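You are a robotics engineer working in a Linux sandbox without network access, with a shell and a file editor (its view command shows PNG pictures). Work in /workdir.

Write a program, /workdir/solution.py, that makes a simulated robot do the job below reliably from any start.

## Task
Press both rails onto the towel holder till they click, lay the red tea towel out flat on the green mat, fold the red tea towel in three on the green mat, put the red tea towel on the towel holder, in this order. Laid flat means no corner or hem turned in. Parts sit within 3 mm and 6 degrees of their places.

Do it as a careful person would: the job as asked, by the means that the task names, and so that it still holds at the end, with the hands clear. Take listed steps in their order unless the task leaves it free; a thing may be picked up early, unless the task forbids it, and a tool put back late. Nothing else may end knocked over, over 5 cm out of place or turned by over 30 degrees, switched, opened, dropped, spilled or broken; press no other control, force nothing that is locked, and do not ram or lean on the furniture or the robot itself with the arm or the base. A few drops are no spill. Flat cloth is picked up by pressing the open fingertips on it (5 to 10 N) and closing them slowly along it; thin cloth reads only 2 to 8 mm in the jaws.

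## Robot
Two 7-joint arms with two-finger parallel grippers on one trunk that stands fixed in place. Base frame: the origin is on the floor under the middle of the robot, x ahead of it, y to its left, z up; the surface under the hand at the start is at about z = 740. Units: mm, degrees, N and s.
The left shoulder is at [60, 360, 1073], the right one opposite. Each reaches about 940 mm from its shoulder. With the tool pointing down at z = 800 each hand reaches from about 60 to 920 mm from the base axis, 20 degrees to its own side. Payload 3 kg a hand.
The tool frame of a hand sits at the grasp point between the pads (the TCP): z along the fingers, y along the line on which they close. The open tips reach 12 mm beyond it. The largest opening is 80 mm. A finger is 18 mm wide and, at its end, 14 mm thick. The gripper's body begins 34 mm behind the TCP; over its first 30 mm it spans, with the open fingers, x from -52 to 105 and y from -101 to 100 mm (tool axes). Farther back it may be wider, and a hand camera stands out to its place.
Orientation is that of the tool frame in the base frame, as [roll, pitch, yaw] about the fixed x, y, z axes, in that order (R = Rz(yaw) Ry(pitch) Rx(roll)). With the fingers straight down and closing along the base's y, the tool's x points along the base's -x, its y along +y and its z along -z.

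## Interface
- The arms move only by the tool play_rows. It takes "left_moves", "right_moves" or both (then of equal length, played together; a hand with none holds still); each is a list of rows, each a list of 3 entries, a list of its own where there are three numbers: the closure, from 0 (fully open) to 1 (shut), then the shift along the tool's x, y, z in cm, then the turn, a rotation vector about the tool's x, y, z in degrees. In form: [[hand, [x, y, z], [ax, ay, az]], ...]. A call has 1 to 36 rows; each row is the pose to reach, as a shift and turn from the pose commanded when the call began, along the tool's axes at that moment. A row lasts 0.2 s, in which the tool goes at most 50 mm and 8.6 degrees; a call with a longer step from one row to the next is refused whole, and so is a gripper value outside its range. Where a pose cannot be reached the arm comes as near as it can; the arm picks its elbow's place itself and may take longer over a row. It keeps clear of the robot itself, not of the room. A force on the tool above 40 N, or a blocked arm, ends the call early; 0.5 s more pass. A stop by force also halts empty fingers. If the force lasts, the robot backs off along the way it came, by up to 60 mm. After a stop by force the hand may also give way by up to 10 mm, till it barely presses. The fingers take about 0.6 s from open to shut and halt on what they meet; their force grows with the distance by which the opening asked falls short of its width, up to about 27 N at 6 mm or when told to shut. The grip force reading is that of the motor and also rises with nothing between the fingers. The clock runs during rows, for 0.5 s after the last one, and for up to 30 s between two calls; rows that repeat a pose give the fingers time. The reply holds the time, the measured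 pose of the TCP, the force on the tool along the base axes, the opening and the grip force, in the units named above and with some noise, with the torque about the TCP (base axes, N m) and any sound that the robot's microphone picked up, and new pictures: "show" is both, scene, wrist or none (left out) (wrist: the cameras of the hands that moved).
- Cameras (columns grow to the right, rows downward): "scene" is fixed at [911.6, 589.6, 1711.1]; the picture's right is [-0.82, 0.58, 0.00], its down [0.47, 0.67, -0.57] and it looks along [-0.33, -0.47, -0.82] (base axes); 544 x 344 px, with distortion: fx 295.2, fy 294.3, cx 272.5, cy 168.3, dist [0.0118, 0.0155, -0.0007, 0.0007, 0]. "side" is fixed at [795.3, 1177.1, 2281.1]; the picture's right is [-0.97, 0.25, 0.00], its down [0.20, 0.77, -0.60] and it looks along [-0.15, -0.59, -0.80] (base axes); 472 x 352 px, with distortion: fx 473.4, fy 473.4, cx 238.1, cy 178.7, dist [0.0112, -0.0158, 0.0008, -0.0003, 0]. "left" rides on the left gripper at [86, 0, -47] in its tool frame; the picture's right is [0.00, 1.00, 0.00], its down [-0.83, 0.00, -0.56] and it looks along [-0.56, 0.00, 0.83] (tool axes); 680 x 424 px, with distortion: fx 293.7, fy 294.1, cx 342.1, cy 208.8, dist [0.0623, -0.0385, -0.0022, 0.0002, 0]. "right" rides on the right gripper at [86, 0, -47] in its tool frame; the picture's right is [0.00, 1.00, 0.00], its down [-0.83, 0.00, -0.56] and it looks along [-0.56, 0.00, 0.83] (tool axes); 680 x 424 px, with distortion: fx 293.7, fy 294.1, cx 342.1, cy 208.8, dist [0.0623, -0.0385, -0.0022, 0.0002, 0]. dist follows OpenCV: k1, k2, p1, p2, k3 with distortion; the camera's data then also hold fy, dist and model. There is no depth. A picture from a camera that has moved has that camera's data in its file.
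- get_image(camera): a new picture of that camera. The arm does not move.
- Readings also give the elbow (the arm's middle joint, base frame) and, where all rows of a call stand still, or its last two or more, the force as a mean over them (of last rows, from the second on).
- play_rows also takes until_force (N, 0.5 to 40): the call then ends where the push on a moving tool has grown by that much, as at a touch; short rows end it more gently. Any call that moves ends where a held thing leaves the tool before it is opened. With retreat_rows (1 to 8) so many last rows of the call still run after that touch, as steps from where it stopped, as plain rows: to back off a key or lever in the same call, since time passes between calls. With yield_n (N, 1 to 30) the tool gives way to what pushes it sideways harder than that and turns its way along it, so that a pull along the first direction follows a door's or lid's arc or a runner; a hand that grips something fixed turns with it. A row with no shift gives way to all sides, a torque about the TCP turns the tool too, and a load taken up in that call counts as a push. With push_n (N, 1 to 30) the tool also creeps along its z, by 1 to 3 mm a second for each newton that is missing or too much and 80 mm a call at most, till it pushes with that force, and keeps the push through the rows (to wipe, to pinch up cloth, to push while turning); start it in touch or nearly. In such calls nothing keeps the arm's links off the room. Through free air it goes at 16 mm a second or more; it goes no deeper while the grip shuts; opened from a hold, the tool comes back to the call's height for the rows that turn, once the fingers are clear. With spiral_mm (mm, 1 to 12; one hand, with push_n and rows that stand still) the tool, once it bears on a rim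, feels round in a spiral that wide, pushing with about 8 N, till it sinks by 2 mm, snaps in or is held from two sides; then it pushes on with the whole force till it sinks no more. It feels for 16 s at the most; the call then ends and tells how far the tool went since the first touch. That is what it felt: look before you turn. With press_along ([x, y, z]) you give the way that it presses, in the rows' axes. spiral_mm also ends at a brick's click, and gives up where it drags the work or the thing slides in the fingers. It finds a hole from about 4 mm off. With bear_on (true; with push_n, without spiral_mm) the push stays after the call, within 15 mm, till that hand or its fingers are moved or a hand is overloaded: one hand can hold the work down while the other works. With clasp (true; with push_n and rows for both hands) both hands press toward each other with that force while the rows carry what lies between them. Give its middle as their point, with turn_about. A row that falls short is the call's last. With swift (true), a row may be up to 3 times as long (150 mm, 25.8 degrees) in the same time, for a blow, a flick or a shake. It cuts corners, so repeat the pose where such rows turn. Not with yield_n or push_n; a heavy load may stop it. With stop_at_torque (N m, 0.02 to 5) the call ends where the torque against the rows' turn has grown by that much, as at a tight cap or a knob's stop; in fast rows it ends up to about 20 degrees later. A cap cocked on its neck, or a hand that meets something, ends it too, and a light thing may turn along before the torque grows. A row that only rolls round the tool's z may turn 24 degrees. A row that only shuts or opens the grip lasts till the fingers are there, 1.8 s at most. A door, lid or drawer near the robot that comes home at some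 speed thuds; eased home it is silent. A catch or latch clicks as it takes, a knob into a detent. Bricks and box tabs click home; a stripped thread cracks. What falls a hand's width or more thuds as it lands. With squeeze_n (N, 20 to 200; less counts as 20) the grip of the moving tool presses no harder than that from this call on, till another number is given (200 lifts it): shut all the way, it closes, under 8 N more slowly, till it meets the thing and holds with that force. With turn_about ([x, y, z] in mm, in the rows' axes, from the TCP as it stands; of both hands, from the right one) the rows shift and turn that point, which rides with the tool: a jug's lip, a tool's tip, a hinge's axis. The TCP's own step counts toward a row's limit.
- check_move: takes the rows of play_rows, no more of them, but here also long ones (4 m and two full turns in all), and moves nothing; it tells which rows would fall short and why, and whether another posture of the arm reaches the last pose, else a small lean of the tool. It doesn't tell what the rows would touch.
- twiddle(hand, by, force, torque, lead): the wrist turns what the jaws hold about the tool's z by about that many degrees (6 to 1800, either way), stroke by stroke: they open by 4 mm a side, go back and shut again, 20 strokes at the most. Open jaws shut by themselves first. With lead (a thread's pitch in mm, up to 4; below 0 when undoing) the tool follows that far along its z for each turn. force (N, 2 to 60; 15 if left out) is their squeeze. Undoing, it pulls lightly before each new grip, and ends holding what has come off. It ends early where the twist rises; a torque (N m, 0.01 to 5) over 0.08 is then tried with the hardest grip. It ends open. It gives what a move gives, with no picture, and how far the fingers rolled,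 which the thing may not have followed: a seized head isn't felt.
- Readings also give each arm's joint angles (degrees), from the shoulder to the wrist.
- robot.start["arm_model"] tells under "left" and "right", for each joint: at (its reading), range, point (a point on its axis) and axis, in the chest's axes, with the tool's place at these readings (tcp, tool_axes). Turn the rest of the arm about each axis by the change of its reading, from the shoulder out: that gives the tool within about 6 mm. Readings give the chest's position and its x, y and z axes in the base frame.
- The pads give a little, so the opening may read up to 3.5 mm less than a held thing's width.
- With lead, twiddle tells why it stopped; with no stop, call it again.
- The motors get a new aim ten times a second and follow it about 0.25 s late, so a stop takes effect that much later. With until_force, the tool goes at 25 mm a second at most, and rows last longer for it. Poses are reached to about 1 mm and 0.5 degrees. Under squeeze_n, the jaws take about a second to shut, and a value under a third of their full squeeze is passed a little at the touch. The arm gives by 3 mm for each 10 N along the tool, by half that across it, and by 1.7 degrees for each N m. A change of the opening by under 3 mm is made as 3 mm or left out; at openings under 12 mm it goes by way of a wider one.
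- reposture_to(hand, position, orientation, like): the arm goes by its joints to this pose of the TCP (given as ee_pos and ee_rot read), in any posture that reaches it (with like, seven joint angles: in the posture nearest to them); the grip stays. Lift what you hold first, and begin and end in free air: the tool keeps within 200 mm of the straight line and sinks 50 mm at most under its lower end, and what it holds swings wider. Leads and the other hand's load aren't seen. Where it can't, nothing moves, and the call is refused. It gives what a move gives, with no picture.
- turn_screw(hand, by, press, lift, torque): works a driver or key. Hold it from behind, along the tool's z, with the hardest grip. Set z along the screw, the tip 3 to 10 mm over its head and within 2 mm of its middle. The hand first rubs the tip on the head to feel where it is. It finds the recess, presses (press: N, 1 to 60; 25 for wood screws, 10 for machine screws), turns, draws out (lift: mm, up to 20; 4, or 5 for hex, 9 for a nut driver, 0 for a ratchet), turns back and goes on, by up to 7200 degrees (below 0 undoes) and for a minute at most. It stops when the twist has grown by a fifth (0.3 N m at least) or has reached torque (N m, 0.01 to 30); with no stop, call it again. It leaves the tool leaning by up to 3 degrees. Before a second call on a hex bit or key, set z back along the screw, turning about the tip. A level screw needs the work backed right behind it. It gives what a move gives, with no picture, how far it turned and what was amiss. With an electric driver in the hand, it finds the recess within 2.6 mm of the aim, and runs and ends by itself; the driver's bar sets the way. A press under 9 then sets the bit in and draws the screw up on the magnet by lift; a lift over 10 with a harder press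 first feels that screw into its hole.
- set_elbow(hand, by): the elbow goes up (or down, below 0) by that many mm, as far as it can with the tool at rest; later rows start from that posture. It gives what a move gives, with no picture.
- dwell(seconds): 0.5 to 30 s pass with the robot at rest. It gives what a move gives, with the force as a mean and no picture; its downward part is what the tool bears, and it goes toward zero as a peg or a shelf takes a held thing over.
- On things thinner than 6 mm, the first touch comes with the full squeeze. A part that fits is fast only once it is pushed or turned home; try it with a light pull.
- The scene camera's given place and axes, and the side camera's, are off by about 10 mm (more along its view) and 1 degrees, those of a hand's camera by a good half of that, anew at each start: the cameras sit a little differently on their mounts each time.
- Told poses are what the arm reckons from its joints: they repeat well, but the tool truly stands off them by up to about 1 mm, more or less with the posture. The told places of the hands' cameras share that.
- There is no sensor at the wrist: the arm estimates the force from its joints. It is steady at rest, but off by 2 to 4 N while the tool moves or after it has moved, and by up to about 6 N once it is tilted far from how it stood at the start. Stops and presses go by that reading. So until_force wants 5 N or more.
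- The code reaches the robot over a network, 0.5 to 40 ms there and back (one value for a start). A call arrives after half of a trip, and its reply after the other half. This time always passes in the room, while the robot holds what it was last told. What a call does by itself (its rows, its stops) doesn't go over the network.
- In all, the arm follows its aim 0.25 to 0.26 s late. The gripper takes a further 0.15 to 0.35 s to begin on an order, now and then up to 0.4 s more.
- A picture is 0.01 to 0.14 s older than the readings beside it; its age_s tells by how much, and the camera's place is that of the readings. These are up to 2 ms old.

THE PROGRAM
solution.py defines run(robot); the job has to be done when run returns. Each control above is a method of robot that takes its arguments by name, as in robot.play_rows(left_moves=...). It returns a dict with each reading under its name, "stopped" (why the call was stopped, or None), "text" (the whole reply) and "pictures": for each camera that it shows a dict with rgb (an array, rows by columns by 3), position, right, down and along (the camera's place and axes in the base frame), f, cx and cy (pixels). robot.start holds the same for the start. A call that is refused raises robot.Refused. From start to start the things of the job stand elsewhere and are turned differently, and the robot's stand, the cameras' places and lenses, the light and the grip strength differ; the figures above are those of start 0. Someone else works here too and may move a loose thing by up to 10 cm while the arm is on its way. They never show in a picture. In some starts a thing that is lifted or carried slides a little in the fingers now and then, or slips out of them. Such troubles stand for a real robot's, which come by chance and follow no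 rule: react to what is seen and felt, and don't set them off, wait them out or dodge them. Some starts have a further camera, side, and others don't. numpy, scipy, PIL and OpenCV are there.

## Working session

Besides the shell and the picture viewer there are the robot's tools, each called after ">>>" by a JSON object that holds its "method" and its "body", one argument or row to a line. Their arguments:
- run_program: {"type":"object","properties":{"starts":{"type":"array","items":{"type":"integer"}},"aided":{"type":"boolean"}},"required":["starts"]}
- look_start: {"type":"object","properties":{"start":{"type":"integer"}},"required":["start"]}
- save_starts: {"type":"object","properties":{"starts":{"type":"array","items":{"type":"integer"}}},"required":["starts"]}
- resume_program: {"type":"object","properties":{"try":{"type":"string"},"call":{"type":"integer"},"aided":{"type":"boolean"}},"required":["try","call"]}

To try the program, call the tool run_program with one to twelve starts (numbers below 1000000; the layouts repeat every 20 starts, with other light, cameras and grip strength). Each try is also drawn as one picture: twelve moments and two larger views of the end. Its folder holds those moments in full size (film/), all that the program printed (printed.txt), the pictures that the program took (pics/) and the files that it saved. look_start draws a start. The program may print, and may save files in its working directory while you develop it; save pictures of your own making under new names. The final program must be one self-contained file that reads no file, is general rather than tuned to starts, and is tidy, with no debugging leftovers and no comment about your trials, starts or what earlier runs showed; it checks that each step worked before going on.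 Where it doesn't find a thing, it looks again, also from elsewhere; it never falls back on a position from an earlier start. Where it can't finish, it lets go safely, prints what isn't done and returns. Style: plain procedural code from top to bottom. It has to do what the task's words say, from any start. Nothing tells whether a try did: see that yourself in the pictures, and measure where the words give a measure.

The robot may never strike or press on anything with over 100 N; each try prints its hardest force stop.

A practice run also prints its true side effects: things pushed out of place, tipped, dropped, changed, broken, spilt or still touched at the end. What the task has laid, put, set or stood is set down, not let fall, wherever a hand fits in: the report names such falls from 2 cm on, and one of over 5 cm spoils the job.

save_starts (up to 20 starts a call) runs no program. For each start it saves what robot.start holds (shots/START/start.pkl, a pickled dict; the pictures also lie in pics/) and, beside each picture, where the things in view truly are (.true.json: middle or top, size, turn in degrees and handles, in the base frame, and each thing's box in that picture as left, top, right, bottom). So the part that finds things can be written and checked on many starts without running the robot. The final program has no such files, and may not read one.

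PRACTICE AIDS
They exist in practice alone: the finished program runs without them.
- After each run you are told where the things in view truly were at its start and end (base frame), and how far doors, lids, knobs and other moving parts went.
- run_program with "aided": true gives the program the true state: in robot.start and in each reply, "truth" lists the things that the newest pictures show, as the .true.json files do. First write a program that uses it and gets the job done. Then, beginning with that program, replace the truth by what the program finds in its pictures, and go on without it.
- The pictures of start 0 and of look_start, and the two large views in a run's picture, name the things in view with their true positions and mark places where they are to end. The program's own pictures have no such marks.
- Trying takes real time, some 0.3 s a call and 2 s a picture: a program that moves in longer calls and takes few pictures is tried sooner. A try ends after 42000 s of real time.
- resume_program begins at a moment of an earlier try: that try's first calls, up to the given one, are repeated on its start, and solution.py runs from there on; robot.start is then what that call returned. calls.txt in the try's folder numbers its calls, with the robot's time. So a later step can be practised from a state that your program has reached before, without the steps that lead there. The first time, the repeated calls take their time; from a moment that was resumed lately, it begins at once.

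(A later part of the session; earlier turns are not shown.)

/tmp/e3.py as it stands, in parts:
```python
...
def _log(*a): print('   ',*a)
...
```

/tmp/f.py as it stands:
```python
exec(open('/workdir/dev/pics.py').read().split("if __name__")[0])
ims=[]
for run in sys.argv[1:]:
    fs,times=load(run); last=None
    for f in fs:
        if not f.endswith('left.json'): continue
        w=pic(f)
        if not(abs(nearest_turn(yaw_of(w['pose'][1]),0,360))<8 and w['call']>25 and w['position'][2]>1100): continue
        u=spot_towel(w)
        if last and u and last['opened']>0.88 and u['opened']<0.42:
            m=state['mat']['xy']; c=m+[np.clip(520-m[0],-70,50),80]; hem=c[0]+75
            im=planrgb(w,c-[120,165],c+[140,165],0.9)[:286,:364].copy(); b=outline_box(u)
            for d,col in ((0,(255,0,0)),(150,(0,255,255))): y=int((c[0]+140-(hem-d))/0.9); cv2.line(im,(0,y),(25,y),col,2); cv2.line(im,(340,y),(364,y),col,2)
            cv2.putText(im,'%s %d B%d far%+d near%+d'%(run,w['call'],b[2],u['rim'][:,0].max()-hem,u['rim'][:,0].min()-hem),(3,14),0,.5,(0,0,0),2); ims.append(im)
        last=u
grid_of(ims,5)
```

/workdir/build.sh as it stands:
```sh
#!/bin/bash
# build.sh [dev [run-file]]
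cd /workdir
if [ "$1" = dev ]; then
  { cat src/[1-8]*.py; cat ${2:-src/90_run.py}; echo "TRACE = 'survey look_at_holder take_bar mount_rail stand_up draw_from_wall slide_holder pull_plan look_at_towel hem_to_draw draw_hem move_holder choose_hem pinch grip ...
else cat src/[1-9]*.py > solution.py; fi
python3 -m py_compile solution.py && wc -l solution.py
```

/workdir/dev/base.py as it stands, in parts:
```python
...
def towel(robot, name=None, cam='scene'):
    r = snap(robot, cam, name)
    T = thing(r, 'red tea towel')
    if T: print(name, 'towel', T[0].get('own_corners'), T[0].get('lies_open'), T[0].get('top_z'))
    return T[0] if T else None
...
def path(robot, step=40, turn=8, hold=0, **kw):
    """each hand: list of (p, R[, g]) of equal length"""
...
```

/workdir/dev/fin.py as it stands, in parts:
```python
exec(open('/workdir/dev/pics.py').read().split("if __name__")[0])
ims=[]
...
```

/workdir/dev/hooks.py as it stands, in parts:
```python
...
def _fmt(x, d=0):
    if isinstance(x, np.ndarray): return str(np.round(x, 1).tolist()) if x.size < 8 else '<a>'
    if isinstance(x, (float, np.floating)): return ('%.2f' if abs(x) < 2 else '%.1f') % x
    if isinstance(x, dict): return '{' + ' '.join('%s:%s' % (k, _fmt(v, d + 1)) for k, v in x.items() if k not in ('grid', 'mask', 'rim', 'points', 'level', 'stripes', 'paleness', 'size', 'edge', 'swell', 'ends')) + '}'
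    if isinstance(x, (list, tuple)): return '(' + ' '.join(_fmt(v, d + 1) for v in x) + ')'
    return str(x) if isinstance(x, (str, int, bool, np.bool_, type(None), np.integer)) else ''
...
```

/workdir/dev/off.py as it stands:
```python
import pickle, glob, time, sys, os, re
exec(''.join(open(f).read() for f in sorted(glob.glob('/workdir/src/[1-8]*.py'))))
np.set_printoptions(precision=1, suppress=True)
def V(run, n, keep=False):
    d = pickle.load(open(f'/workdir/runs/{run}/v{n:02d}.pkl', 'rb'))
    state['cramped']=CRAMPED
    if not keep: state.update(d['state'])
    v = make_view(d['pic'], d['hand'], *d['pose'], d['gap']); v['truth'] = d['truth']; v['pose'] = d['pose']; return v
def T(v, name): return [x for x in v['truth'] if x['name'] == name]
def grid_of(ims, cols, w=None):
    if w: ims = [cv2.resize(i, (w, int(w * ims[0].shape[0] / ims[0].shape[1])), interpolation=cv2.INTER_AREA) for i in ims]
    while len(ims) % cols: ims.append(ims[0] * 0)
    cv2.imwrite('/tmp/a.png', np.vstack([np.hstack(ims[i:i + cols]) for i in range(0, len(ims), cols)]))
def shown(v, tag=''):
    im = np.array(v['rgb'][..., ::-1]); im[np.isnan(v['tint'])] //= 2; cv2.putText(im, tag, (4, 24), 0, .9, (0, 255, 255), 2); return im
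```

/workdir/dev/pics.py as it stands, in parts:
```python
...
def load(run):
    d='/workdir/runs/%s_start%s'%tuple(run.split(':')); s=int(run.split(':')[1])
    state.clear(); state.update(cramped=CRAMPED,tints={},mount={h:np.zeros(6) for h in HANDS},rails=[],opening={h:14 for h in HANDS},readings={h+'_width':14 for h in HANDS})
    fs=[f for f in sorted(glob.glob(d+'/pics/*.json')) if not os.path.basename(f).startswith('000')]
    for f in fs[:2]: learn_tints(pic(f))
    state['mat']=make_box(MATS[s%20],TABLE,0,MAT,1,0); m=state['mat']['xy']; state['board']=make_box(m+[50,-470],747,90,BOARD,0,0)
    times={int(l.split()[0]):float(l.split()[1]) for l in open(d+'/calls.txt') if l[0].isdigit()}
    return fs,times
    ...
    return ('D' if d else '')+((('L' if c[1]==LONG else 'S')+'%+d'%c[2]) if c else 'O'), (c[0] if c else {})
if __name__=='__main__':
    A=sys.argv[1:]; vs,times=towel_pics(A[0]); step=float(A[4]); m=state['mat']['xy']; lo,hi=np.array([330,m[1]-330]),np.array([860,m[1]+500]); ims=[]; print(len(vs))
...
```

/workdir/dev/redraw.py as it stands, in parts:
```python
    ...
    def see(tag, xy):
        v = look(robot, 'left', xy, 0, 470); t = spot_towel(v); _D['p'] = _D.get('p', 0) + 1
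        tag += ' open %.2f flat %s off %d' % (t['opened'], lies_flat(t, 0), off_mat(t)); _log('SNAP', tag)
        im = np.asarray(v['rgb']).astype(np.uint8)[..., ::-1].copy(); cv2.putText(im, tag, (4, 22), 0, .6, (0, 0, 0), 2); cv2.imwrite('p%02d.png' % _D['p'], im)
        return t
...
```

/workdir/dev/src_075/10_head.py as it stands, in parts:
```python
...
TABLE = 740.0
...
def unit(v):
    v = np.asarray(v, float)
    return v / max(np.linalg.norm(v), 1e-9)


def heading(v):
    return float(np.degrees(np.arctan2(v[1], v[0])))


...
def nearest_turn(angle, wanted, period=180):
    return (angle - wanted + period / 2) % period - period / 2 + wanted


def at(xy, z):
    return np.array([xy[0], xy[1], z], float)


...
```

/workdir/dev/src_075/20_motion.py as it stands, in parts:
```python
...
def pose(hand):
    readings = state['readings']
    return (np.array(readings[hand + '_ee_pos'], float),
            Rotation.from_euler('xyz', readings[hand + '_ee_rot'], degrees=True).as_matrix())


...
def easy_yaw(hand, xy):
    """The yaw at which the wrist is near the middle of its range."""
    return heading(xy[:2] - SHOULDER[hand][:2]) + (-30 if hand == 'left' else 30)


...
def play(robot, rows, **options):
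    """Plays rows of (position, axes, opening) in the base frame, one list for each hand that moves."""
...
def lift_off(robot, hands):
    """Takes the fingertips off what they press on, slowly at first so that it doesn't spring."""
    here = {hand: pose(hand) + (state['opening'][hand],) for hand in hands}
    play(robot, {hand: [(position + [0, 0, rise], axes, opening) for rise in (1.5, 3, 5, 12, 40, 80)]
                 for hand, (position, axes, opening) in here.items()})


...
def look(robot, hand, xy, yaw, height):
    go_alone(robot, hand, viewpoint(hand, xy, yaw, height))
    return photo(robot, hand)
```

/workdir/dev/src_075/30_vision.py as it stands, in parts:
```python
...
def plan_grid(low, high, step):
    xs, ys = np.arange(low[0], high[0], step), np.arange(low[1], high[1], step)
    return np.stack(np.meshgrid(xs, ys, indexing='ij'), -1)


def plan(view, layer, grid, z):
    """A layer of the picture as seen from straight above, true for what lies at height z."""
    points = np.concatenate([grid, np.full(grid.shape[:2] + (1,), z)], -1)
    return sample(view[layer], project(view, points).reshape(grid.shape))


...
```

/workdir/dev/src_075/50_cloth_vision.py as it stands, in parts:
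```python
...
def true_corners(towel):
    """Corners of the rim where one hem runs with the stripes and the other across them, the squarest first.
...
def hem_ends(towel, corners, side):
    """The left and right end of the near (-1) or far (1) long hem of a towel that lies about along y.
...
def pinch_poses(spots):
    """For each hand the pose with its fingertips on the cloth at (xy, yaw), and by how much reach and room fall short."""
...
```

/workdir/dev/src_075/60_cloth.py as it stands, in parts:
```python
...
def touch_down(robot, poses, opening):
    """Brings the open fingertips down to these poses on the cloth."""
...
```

View /tmp/a.png

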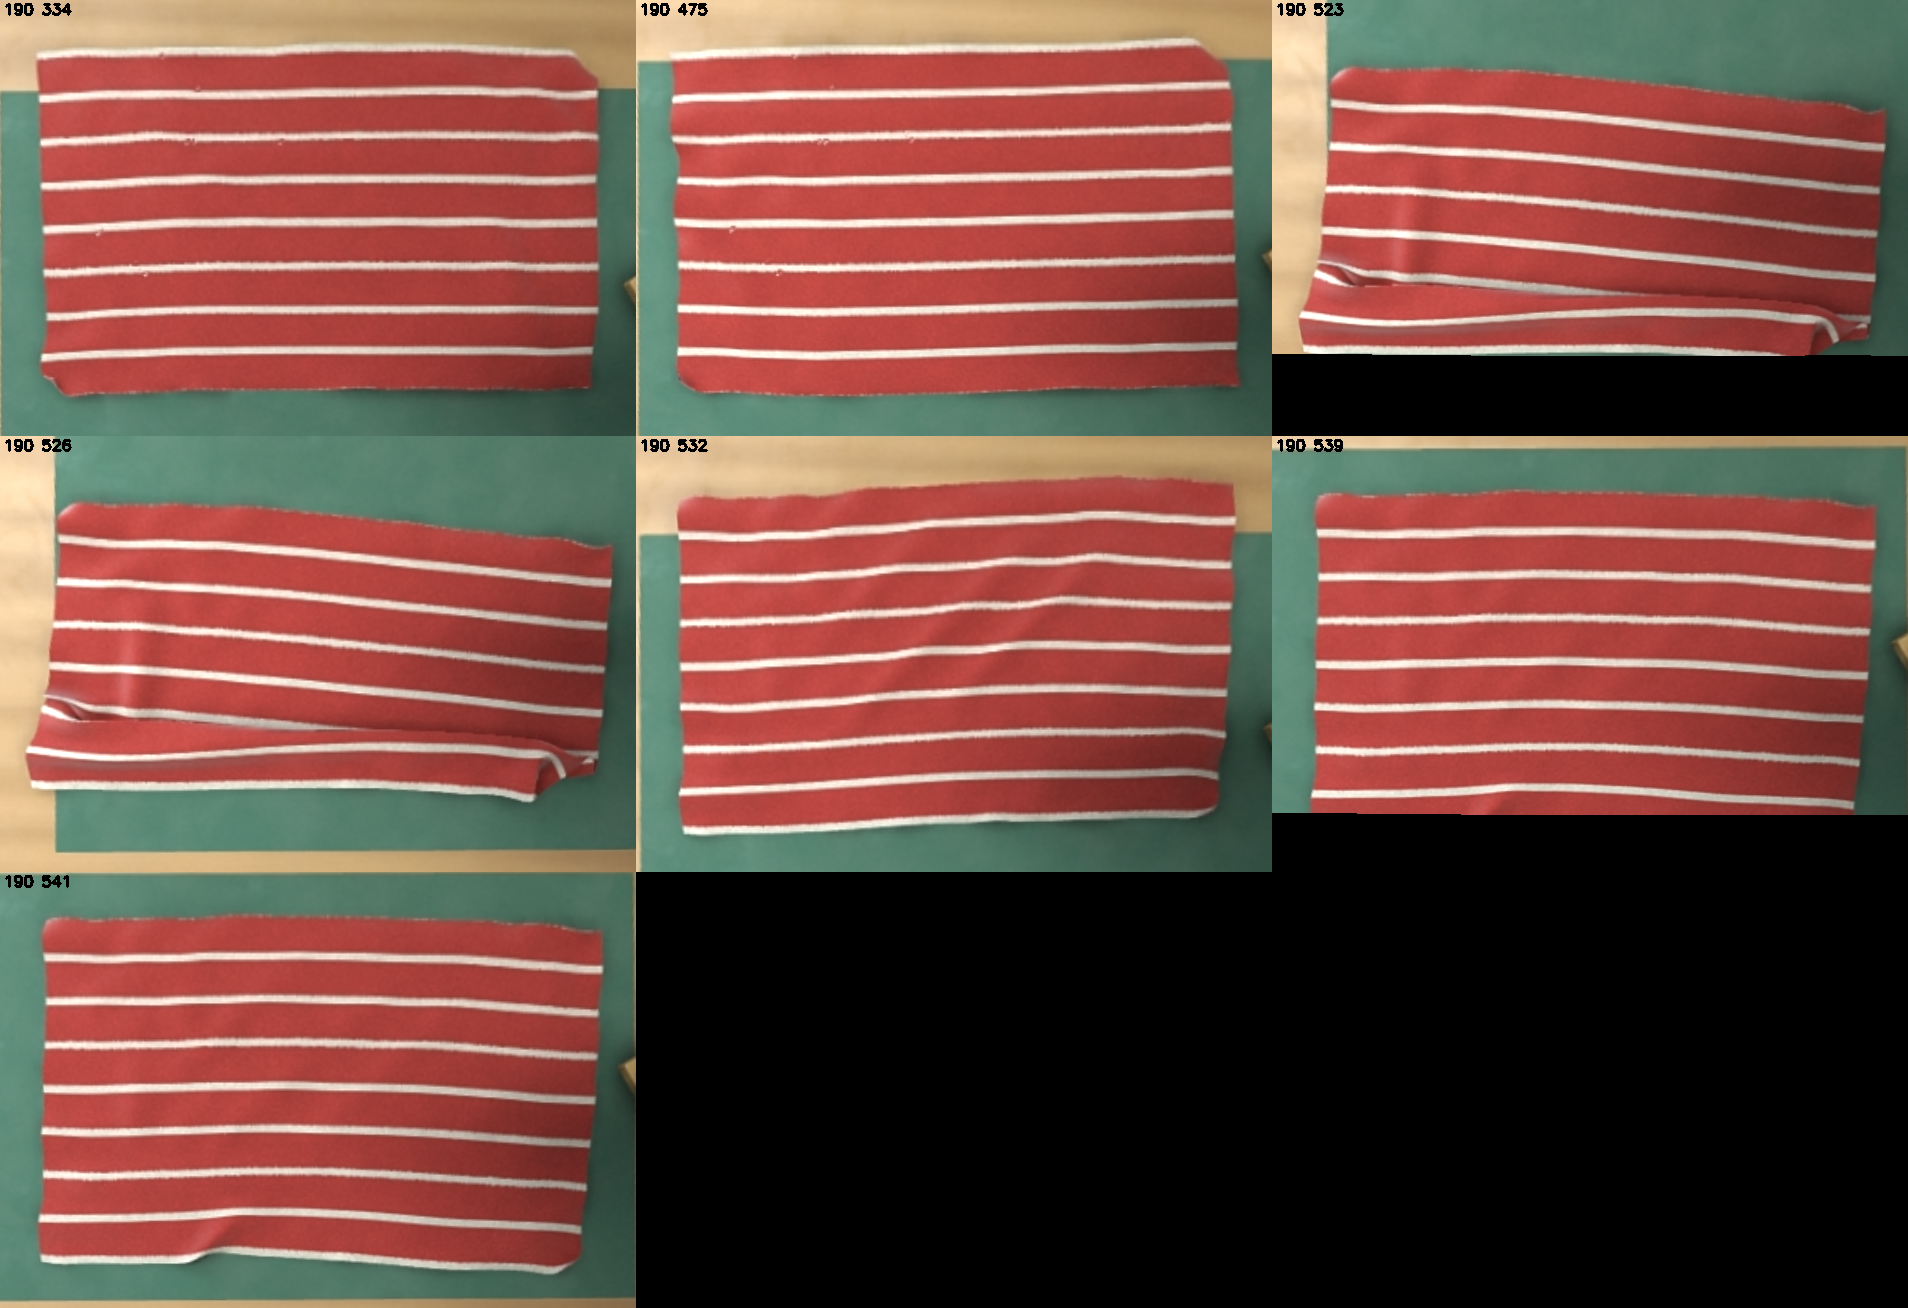

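```bash
cd /workdir; for f in body_rub body_press body_plough1 body_pull; do echo "## $f"; cat dev/$f.py; done; python3 - <<'EOF'
import glob,os
d='/workdir/runs/075_start190'
calls=[l.split() for l in open(d+'/calls.txt') if 'get_image' in l]
pics=sorted(os.path.basename(f) for f in glob.glob(d+'/pics/*.json') if not os.path.basename(f).startswith('000'))
print(len(calls),len(pics))
for c,p in zip(calls,pics):
    if 300<int(p[:3])<372: print(c[:2],p)
EOF
sed -n 1,60p dev/hooks.py
```

```text
## body_rub
def where(robot):
    r = robot.get_image(camera='right'); _D['calls'] += 1
    return [(t['centre'], t['yaw']) for t in r['truth'] if t['name'] == 'towel holder' and 'centre' in t]
def rub(robot, xy, course, yaw, pitch, deep, step, distance=50):
    axes = down(yaw, pitch)
    z = BOARD_TOP + 12 * abs(axes[2, 2]) + 9 * abs(axes[2, 0])
    go_alone(robot, 'right', (at(xy, 830), axes, 76))
    before = where(robot)
    travel(robot, right=[(at(xy, z + 8), axes)])
    travel(robot, step=3, rest=2, right=[(at(xy, z - deep), axes)])
    _log('pressed', _fmt(pose('right')[0]), state['readings']['right_contact_force'], z)
    for part in (0.5, 1):
        goal = at(xy + part * distance * way(course), z - deep)
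        start, ax = pose('right')
        n = int(distance / 2 / step)
        play(robot, {'right': [(start + at(s / n * distance / 2 * way(course), 0), ax, 76) for s in range(1, n + 1)]})
        _log('slid', _fmt(pose('right')[0]), state['readings']['right_contact_force'], state['readings']['stopped'])
    lift_off(robot, ['right'])
    after = where(robot)
    _log('RESULT', course, yaw, pitch, deep, step, before, after)
    return np.array(after[0][0][:2]) if after else xy
def trial(robot):
    xy = np.array([693., -398.])
    xy = rub(robot, xy, -107, 73, 0, 4, 5)
    xy = rub(robot, xy, 73, 73, 0, 7, 5)
    xy = rub(robot, xy, -107, 73, -12, 4, 5)
    xy = rub(robot, xy, 73, 73, 15, 4, 5)
    xy = rub(robot, xy, -107, -17, 0, 4, 5)
## body_press
def F(): return _fmt(np.array(state['readings']['right_contact_force'])), float(round(pose('right')[0][2], 1)), (state['readings']['stopped'] or '')[:195]
def onto(robot, xy, yaw):
    poses = pinch_poses({'right': (np.array(xy, float), yaw)})[0]
    touch_down(robot, poses, 60)
    return poses['right']
def trial(robot):
    for xy, yaw in (((368, -258), 0), ((381, -295), 89), ((300, -258), 0)):
        for force in (7, 4):
            onto(robot, xy, yaw)
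            play(robot, {'right': [pose('right') + (60,)] * 12}, push_n=force)
            _log('RESULT push', xy, yaw, force, F(), np.round(state['readings']['right_joint angles']))
            lift_off(robot, ['right'])
        touch, axes = onto(robot, xy, yaw)
        play(robot, {'right': [(touch - [0, 0, 6], axes, 60)] * 12})
        _log('RESULT depth', xy, yaw, round(touch[2] - 6, 1), F())
        lift_off(robot, ['right'])
## body_plough1
def plough(robot, ends, opening, beyond, roll, force, side):
    spots = {hand: (end['xy'] + 10 * end['long'] + (opening / 2 - beyond) * end['inward'], heading(end['long'])) for hand, end in zip(HANDS, ends)}
    poses, _ = pinch_poses(spots)
    poses = {hand: (touch, Rotation.from_rotvec(roll * np.cross([0, 0, 1], at(-end['inward'], 0)), degrees=True).as_matrix() @ axes)
             for (hand, (touch, axes)), end in zip(poses.items(), ends)}
    go(robot, **{hand: (touch + [0, 0, 60], axes, opening) for hand, (touch, axes) in poses.items()})
    travel(robot, **{hand: [(touch + [0, 0, rise], axes) for rise in (30, 18, 8, 0)] for hand, (touch, axes) in poses.items()})
    widths = [opening] * 3 + list(np.arange(opening - 10, 0, -10)) + [0, 0]
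    play(robot, {hand: [pose(hand) + (width,) for width in widths] for hand in spots}, push_n=force)
    travel(robot, rest=1, **{hand: [(pose(hand)[0] + [0, 0, 14], pose(hand)[1]), (pose(hand)[0] + [-8 * side, 0, 50], pose(hand)[1])] for hand in spots})
    _log('CAUGHT', opening, beyond, roll, force, gap('left'), gap('right'))
    photo(robot, 'left'); photo(robot, 'right')
    travel(robot, step=20, **{hand: [(touch + [12 * side, 0, 22], axes), (touch + [16 * side, 0, 4], axes)] for hand, (touch, axes) in poses.items()})
    here = {hand: pose(hand) for hand in HANDS}
    play(robot, {hand: [(position + [on * side, 0, rise], axes, 70) for on, rise in ((0, 0), (4, 1), (12, 2), (20, 3), (20, 3), (26, 18), (42, 28), (50, 70))] for hand, (position, axes) in here.items()})
def trial(robot):
    for side, opening, beyond, roll, force in ((1, 80, 4, 1.5, 8), (-1, 50, 5, 1.5, 8), (1, 64, 16, 1.5, 8)):
        towel = look_at_towel(robot, np.array([632., -124]))
        plough(robot, hem_ends(towel, true_corners(towel), side), opening, beyond, roll, force, side)
    towel = look_at_towel(robot, np.array([632., -124]))
## body_pull
def trial(robot):
    look_at_holder(robot)
    home = state['board']['xy'].copy()
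    _log('clear', clear_mat(robot), _fmt(state['board']), _fmt(state['rails']))
    _log('back', slide_holder(robot, home), _fmt(state['board']), _fmt(state['rails']))
    _log('away', slide_holder(robot, home + [-20, -130]), _fmt(state['board']), _fmt(state['rails']))
    _log('back', slide_holder(robot, home), _fmt(state['board']), _fmt(state['rails']))
73 73
['264', '656.2'] 310_left.json
['278', '695.9'] 325_left.json
['280', '697.1'] 327_left.json
['286', '710.1'] 334_left.json
['293', '723.4'] 341_left.json
['305', '754.8'] 354_left.json
['311', '767.8'] 360_left.json
['313', '769.0'] 362_left.json
['319', '780.9'] 368_left.json


# ======== development hooks (not part of the final program)
import pickle as _pk, time as _tm, functools as _ft, traceback as _tb
_D = {'n': 0, 'depth': 0, 't0': _tm.time()}
def _fmt(x, d=0):
    if isinstance(x, np.ndarray): return str(np.round(x, 1).tolist()) if x.size < 8 else '<a>'
    if isinstance(x, (float, np.floating)): return ('%.2f' if abs(x) < 2 else '%.1f') % x
    if isinstance(x, dict): return '{' + ' '.join('%s:%s' % (k, _fmt(v, d + 1)) for k, v in x.items() if k not in ('grid', 'mask', 'rim', 'points', 'level', 'stripes', 'paleness', 'size', 'edge', 'swell', 'ends')) + '}'
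    if isinstance(x, (list, tuple)): return '(' + ' '.join(_fmt(v, d + 1) for v in x) + ')'
    return str(x) if isinstance(x, (str, int, bool, np.bool_, type(None), np.integer)) else ''
def _log(*a):
    with open('log.txt', 'a') as f: f.write('%6.1f %4d ' % (state.get('readings', {}).get('time_s', 0), _tm.time() - _D['t0']) + '  ' * _D['depth'] + ' '.join(map(str, a)) + '\n')
def _trace(name):
    fn = globals()[name]
    @_ft.wraps(fn)
    def w(*a, **k):
        _log('>', name, _fmt(a[1:])[:170]); _D['depth'] += 1
        try: r = fn(*a, **k)
        finally: _D['depth'] -= 1
        _log('<', name, _fmt(r)[:260], 'w', gap('left'), gap('right')); return r
    globals()[name] = w
for _n in TRACE:
    if _n in globals(): _trace(_n)
_play = play
def play(robot, rows, **o):
    r = _play(robot, rows, **o); R = state['readings']; _D['calls'] = _D.get('calls', 0) + 1
    odd = [l[:150] for l in R['text'].splitlines() if l.startswith('heard') or 'short' in l or 'reach' in l]
    miss = max(np.linalg.norm(pose(h)[0] - p[-1][0]) for h, p in rows.items())
    with open('joints.txt', 'a') as f:
        for h in rows: f.write('%d %s %s yaw %d tilt %d q %s elbow %s w %s\n' % (_D['calls'], h[0], np.round(pose(h)[0]).astype(int).tolist(), yaw_of(pose(h)[1]), np.degrees(np.arccos(min(-pose(h)[1][2, 2], 1))), np.round(R[h + '_joint angles']).astype(int).tolist(), np.round(R[h + '_elbow']).astype(int).tolist(), gap(h)))
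    if odd or R['stopped'] or miss > 14 or 'push_n' in o:
        _log('! call', _D['calls'], o, *['%s %s F%s w%s' % (h[0], _fmt(pose(h)[0]), _fmt(np.array(R[h + '_contact_force'])), gap(h)) for h in rows], 'miss %.0f' % miss, (R['stopped'] or '')[:90], odd)
    return r
def photo(robot, hand):
    r = robot.get_image(camera=hand); pic = r['pictures'][hand]; _D['n'] += 1; _D['calls'] = _D.get('calls', 0) + 1
    keep = {k: v for k, v in state.items() if k != 'readings'}
    _pk.dump(dict(pic=pic, hand=hand, pose=pose(hand), gap=gap(hand), truth=r.get('truth'), state=keep), open('v%02d.pkl' % _D['n'], 'wb'))
    T = [t for t in r.get('truth') or [] if t['name'] == 'red tea towel']
    _log('photo', 'v%02d' % _D['n'], hand, 'call', _D['calls'], *([T[0].get('lies_open'), np.array(T[0].get('own_corners', [])).astype(int).tolist()] if T else []))
    return make_view(pic, hand, *pose(hand), gap(hand))
_run = run
def run(robot):
    _D['t0'] = _tm.time()
    try: _run(robot)
    except Exception: _log(_tb.format_exc()); print(_tb.format_exc()[-400:])
def peek(robot, tag, cam='scene'):
    r = robot.get_image(camera=cam); _D['calls'] = _D.get('calls', 0) + 1; _D['p'] = _D.get('p', 0) + 1
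    cv2.imwrite('p%02d.png' % _D['p'], r['pictures'][cam]['rgb'][..., ::-1])
    T = [t for t in r.get('truth') or [] if t['name'] == 'red tea towel']
    _log('peek p%02d' % _D['p'], tag, 'call', _D['calls'], 'w', gap('left'), gap('right'), *([T[0].get('lies_open'), np.array(T[0].get('own_corners', [])).astype(int).tolist()] if T else []))
class Late(Exception): pass
LIMIT = globals().get('LIMIT', 5400)
_play2 = play
def play(robot, rows, **o):
    if _tm.time() - _D['t0'] > LIMIT: raise Late()
    return _play2(robot, rows, **o)
_raise = raise_elbow
def raise_elbow(robot, hand):
    before = state['readings']; _raise(robot, hand)
```

```bash
cd /workdir; cat > dev/body_tip.py <<'EOF'
def close(tag, hand, xy):
    v = look(robot, hand, xy, 0, 300); _D['p'] = _D.get('p', 0) + 1
    g = plan_grid(xy - 90, xy + 90, 0.5); v['f32'] = np.asarray(v['rgb'], np.float32)
    im = np.ascontiguousarray(np.clip(np.nan_to_num(plan(v, 'f32', g, TABLE + 2))[::-1, ::-1, ::-1] * 1.2, 0, 255).astype(np.uint8))[:358, :358].copy()
    cv2.putText(im, tag, (4, 18), 0, .55, (0, 0, 0), 2); cv2.imwrite('c%02d.png' % _D['p'], im); _log('CLOSE', tag)
def slide(hand, xy, shift, force):
    yaw = nearest_turn(heading(shift), easy_yaw(hand, xy))
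    poses, _ = pinch_poses({hand: (xy, yaw)})
    if touch_down(robot, poses, 4):
        steps = np.r_[0, 0, 0, np.linspace(0, 1, 12), 1]
        play(robot, {hand: [(pose(hand)[0] + s * at(shift, 0), pose(hand)[1], 4) for s in steps]}, push_n=force)
    lift_off(robot, [hand])
ends = hem_ends(towel, true_corners(towel), -1) + hem_ends(towel, true_corners(towel), 1)
_log('ENDS', _fmt(ends))
for hand, end in (('right', ends[3]), ('left', ends[0])):
    d = unit(end['along'] + end['inward']); c = end['xy']
    close('before', hand, c)
    slide(hand, c + 20 * d, 36 * d, 7)
    close('in 36', hand, c)
    slide(hand, c + 75 * d, -36 * d, 7)
    close('back', hand, c)
see('end', towel['xy'])
EOF
python3 dev/redraw.py dev/body_tip.py
```

```text
1654 solution.py
```

>>> {"method": "resume_program", "body": {
  "try": "075_start190",
  "call": 286,
  "aided": true
}}

```text
start 190: the program ran to its end; ended at 762 s after 32 calls; force stops 1, the hardest at 45 N; side effects: none; picture: runs/076_start190/film.png
truly, at the start (base frame, mm): towel holder middle [537.0, -440.0, 754.0], turned -147.0 degrees; side rail middle [506.0, -460.0, 778.0], turned -147.0 degrees; side rail middle [567.0, -421.0, 778.0], turned -147.0 degrees; red tea towel middle [449.0, 265.0, 762.0], its own corners [[494.0, 265.0, 741.0], [554.0, 182.0, 776.0], [329.0, 277.0, 745.0], [466.0, 401.0, 757.0]], 24% lying open; green mat top [520.0, -55.0, 740.0], turned -90.0 degrees; towel holder top [537.0, -440.0, 754.0], turned -147.0 degrees
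truly, at the end (base frame, mm): towel holder middle [518.0, -484.0, 754.0], turned -149.0 degrees; side rail middle [432.0, -535.0, 778.0], turned -150.0 degrees; side rail middle [604.0, -433.0, 778.0], turned -149.0 degrees; red tea towel middle [585.0, -53.0, 742.0], its own corners [[706.0, 176.0, 742.0], [449.0, 151.0, 750.0], [466.0, -276.0, 747.0], [712.0, -250.0, 741.0]], 99% lying open; green mat top [520.0, -55.0, 740.0], turned -90.0 degrees; towel holder top [518.0, -484.0, 754.0], turned -149.0 degrees
```

```bash
cd /workdir; ./build.sh; cmp solution.py dev/solution_075.py && echo "clean version restored"; cut -c1-330 runs/076_start190/log.txt; python3 - <<'EOF'
import cv2,glob,numpy as np
ims=[cv2.imread(f) for f in sorted(glob.glob('/workdir/runs/076_start190/c*.png'))]
cv2.imwrite('/tmp/a.png',np.vstack([np.hstack(ims[i:i+3]) for i in range(0,len(ims),3)]))
EOF
```

```text
1607 solution.py
clean version restored
 710.1    1 photo v01 left call 1 0.98 [[719, 168, 743], [461, 152, 750], [451, -268, 746], [700, -258, 741]]
 710.1    1 ENDS ({xy:[447.2, 171.3] along:[0.0, -1.0] inward:[1.0, 0.0] misfit:30} {xy:[454.0, -263.2] along:[-0.0, 1.0] inward:[1.0, 0.0] misfit:8.3} {xy:[716.5, 176.2] along:[0.1, -1.0] inward:[-1.0, -0.1] misfit:8.7} {xy:[724.3, -270.5] along:[-0.0, 1.0] inward:[-1.0, -0.0] misfit:30})
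 714.2    5 photo v02 right call 3 0.98 [[719, 168, 743], [461, 152, 750], [451, -268, 746], [700, -258, 741]]
 714.2    5 CLOSE before
 721.4   24 ! call 6 {'push_n': 7} r [686.3, -232.0, 755.3] F[0.9, -2.2, 9.0] w3.9 miss 2  []
 725.3   32 photo v03 right call 9 0.97 [[719, 168, 743], [461, 152, 750], [451, -268, 746], [688, -251, 741]]
 725.3   32 CLOSE in 36
 732.5   53 ! call 12 {'push_n': 7} r [696.7, -241.5, 754.5] F[-1.4, 2.0, 8.8] w3.8 miss 2  []
 736.5   62 photo v04 right call 15 0.98 [[731, 150, 744], [474, 130, 750], [474, -291, 746], [723, -277, 741]]
 736.5   62 CLOSE back
 739.0   64 photo v05 left call 17 0.98 [[731, 150, 744], [474, 130, 750], [474, -291, 746], [723, -277, 741]]
 739.0   64 CLOSE before
 744.3   70 ! call 20 {'push_n': 7} l [465.9, 153.8, 753.3] F[-0.1, 2.0, 0.6] w3.1 miss 31 stopped in row 7 (left hand): the force on the tool passed its limit at 45 N (the readings []
 748.1   74 photo v06 left call 23 0.98 [[731, 150, 744], [474, 130, 750], [474, -291, 746], [723, -277, 741]]
 748.1   74 CLOSE in 36
 755.7   95 ! call 26 {'push_n': 7} l [477.4, 143.1, 754.3] F[3.1, -2.5, 5.9] w4.5 miss 2  []
 760.1  103 photo v07 left call 29 0.99 [[706, 176, 742], [449, 151, 750], [466, -276, 747], [712, -250, 741]]
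 760.1  103 CLOSE back
 762.5  106 photo v08 left call 31 0.99 [[706, 176, 742], [449, 151, 750], [466, -276, 747], [712, -250, 741]]
 762.5  106 > lies_flat (0)
 762.5  106 < lies_flat False w 14.5 13.7
 762.5  106 SNAP end open 0.96 flat False off 42
```

View /tmp/a.png

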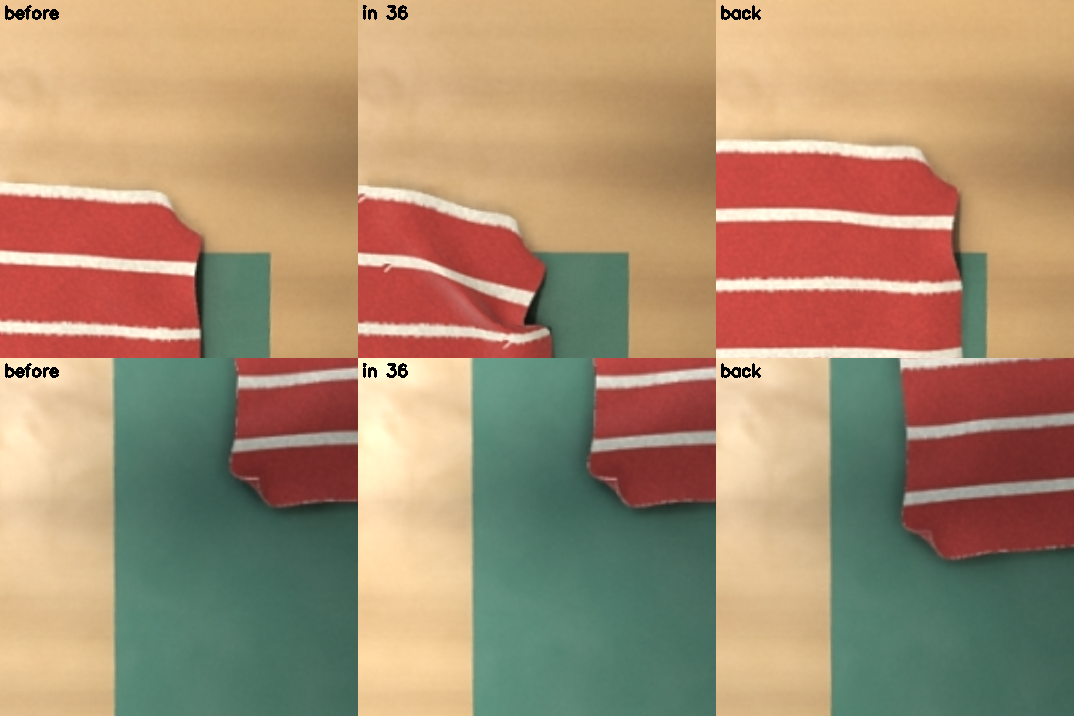

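```bash
cd /workdir; cmp solution.py runs/075_start183/solution.py && echo "identical to the version tried"; grep -nE "open\(|imwrite|pickle|truth|_log|start [0-9]|TODO" solution.py | grep -v MORPH_OPEN; grep -n "print(" solution.py; python3 - <<'EOF'
import numpy as np
D={183:((451,-245,-96),(457,-235,-101),(438,-333,-101),(477,-137,-101)),184:((503,-437,73),(516,-426,63),(562,-337,63),(471,-515,63)),185:((527,-388,176),(515,-390,-179),(415,-391,-179),(615,-388,-179)),186:((619,-375,7),(621,-368,8),(721,-354,8),(522,-382,8)),187:((583,-304,60),(593,-304,53),(653,-223,54),(534,-384,53)),188:((601,-382,84),(606,-370,78),(628,-272,78),(585,-467,78)),190:((537,-440,-147),(541,-439,-152),(453,-485,-152),(630,-392,-152)),191:((456,-450,-21),(448,-449,-16),(544,-477,-16),(352,-421,-16)),192:((562,-341,146),(563,-340,152),(474,-294,152),(651,-387,152)),193:((524,-316,-15),(515,-317,-10),(613,-334,-10),(416,-299,-10)),194:((693,-396,-107),(695,-392,-109),(661,-486,-110),(728,-298,-109)),195:((449,-415,86),(448,-409,81),(463,-310,81),(433,-508,81))}
for s,(a,b,r1,r2) in D.items():
    u=np.array([np.cos(np.radians(b[2])),np.sin(np.radians(b[2]))])
    e=[min(np.linalg.norm(np.array(r[:2])-b[:2]-k*100*u) for k in (1,-1)) for r in (r1,r2)]
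    print(s,'holder moved %.0f mm, %d deg; rails off %.1f %.1f mm'%(np.hypot(b[0]-a[0],b[1]-a[1]),abs((b[2]-a[2]+180)%360-180),*e))
EOF
cat > /tmp/s.py <<'EOF'
exec(open('/workdir/dev/pics.py').read().split("if __name__")[0])
ims=[]
for run in sys.argv[1:]:
    fs,times=load(run)
    first=[i for i,f in enumerate(fs) if f.endswith('left.json')][3]
    print(run,'pictures before the towel:',first)
    if first>15:
        for f in fs[7:first][:16]:
            im=cv2.resize(cv2.imread(f[:-4]+'png'),(240,150)); cv2.putText(im,run[4:]+' '+os.path.basename(f)[:3],(3,14),0,.5,(0,0,0),2); ims.append(im)
if ims: grid_of(ims,8)
EOF
rm -f /tmp/a.png; python3 /tmp/s.py $(for s in 183 184 185 186 187 188 190 191 192 193 194 195; do echo 075:$s; done); [ -f /tmp/a.png ] && cp /tmp/a.png /tmp/s.png; for s in 183 184 191; do python3 dev/pics.py 075:$s 0 140 10 4.3; cp /tmp/a.png /tmp/p$s.png; done; python3 - <<'EOF'
import cv2,numpy as np
ims=[cv2.imread('/tmp/p%d.png'%s) for s in (183,184,191)]
w=max(i.shape[1] for i in ims)
cv2.imwrite('/tmp/a.png',np.vstack([np.pad(i,((0,14),(0,w-i.shape[1]),(0,0))) for i in ims]))
EOF
ls -la /tmp/s.png
```

```text
identical to the version tried
1607:    print(f'Not done: {undone}.' if undone else 'Done: both rails clicked on, the towel folded in three and on the holder.')
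183 holder moved 12 mm, 5 deg; rails off 0.2 0.9 mm
184 holder moved 17 mm, 10 deg; rails off 0.6 0.4 mm
185 holder moved 12 mm, 5 deg; rails off 0.7 0.3 mm
186 holder moved 7 mm, 1 deg; rails off 1.0 0.1 mm
187 holder moved 10 mm, 7 deg; rails off 1.2 1.2 mm
188 holder moved 13 mm, 6 deg; rails off 1.2 0.8 mm
190 holder moved 4 mm, 5 deg; rails off 1.0 0.7 mm
191 holder moved 8 mm, 5 deg; rails off 0.5 0.5 mm
192 holder moved 1 mm, 6 deg; rails off 1.2 0.3 mm
193 holder moved 9 mm, 5 deg; rails off 0.6 0.8 mm
194 holder moved 4 mm, 2 deg; rails off 1.5 0.7 mm
195 holder moved 6 mm, 5 deg; rails off 0.7 0.7 mm
075:183 pictures before the towel: 13
075:184 pictures before the towel: 13
075:185 pictures before the towel: 13
075:186 pictures before the towel: 15
075:187 pictures before the towel: 13
075:188 pictures before the towel: 13
075:190 pictures before the towel: 13
075:191 pictures before the towel: 13
075:192 pictures before the towel: 13
075:193 pictures before the towel: 13
075:194 pictures before the towel: 14
075:195 pictures before the towel: 13
28
51
38ls: cannot access '/tmp/s.png': No such file or directory
```

View /tmp/a.png

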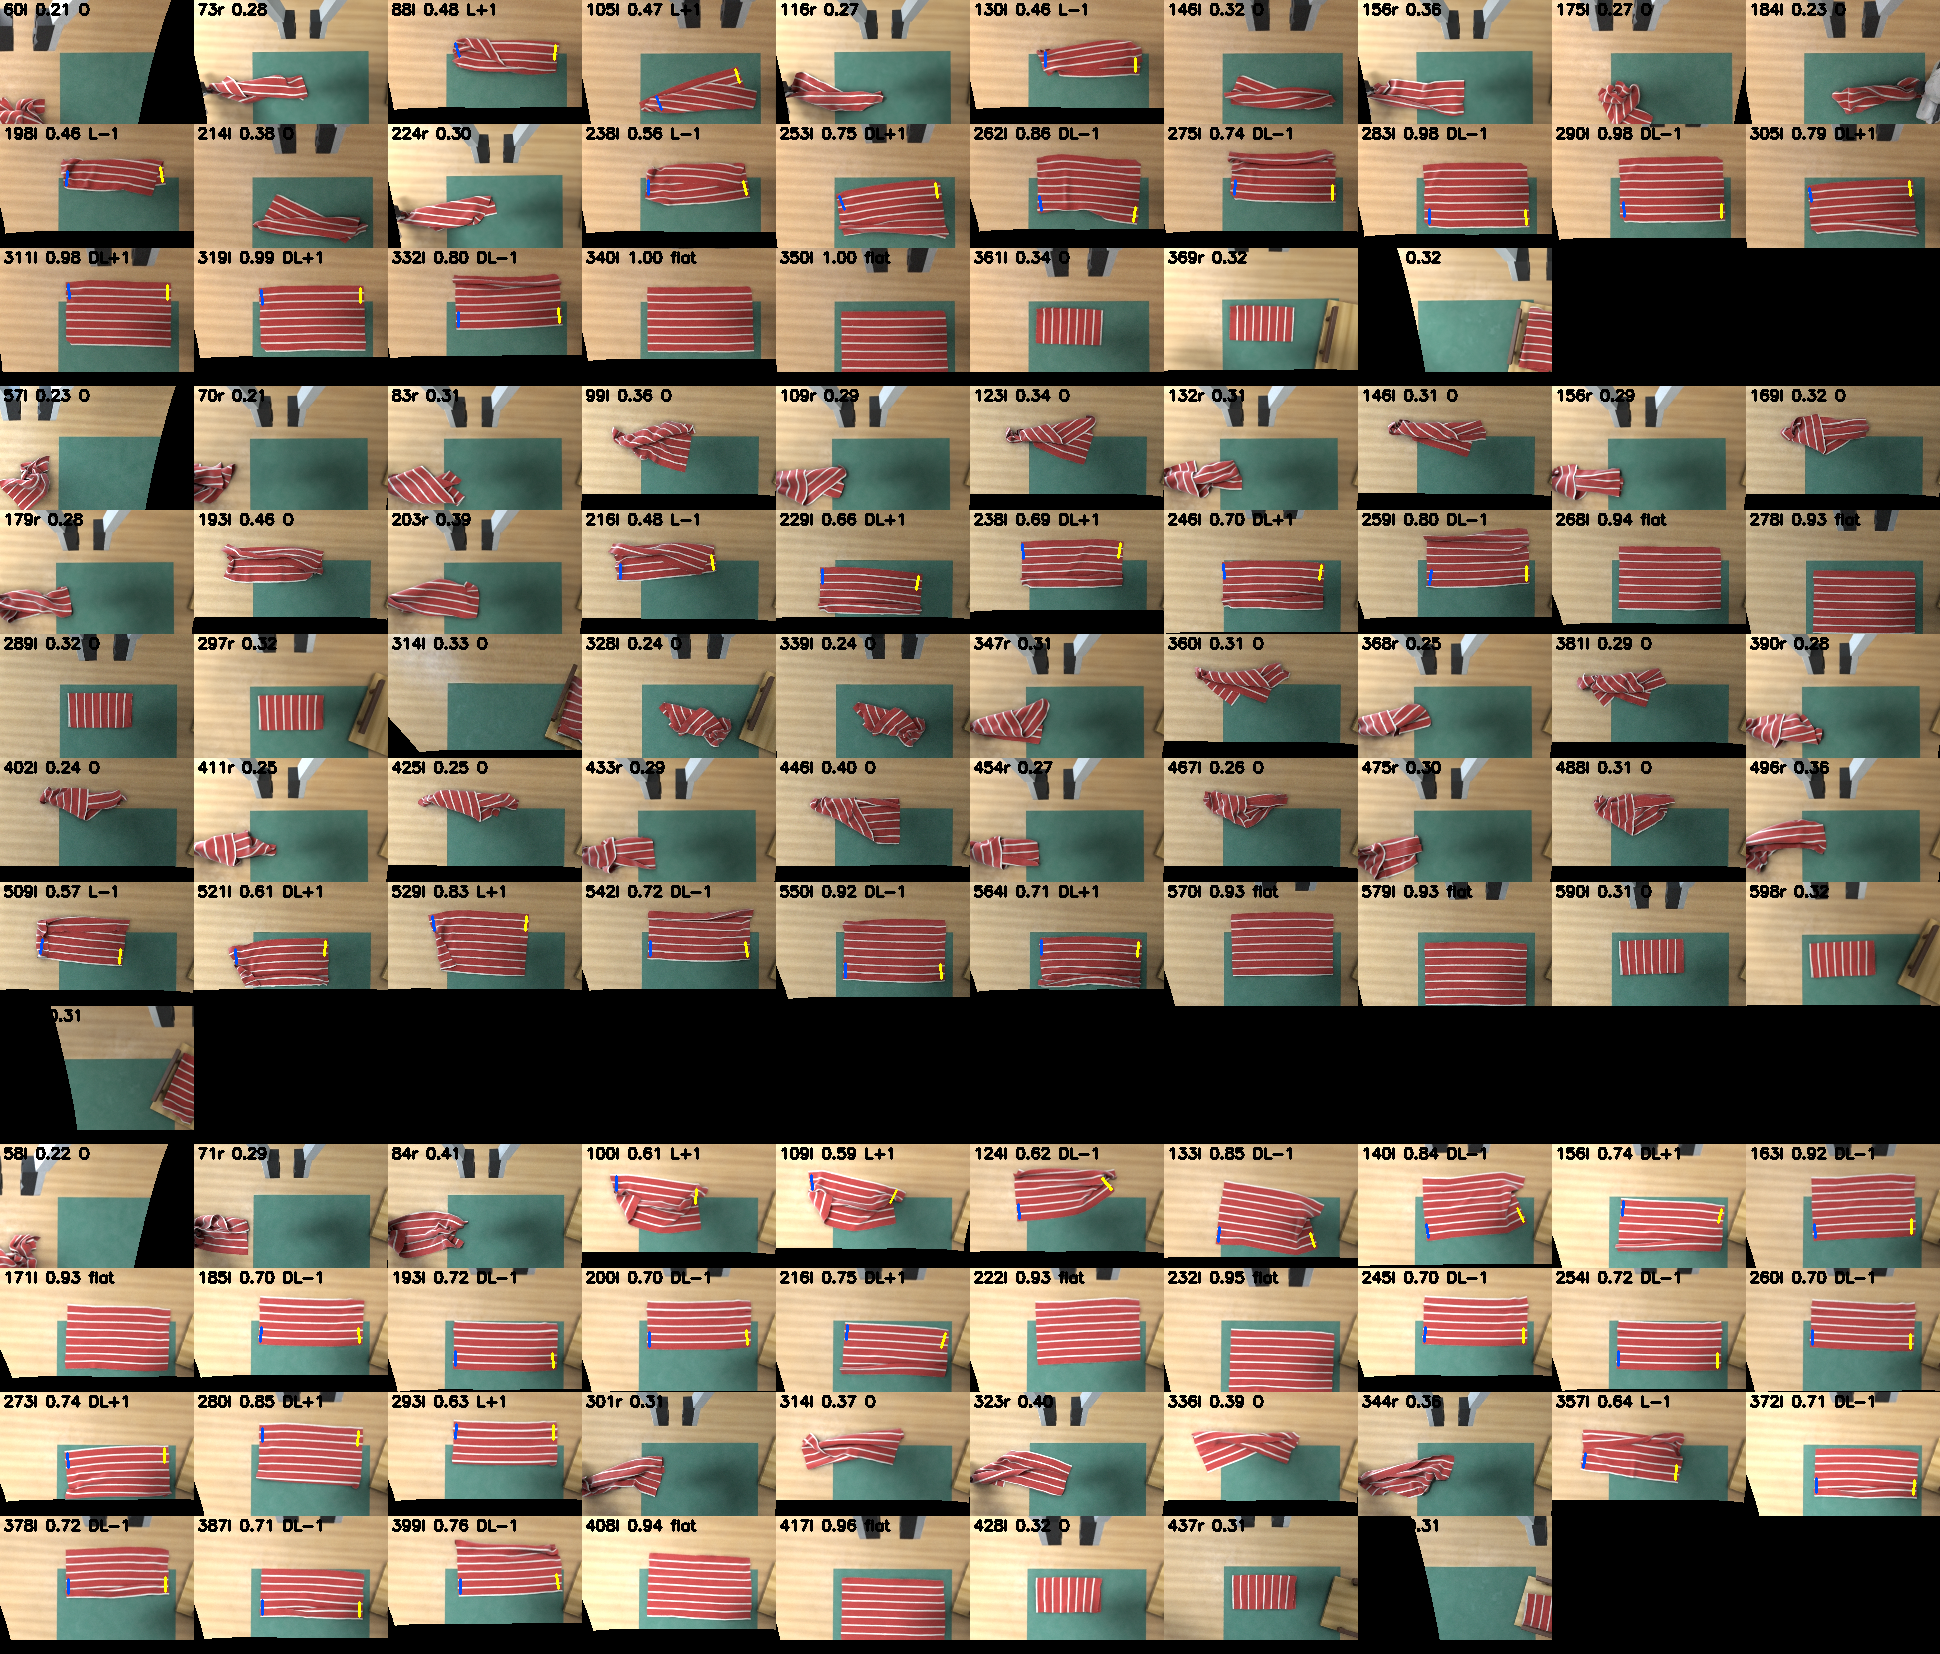

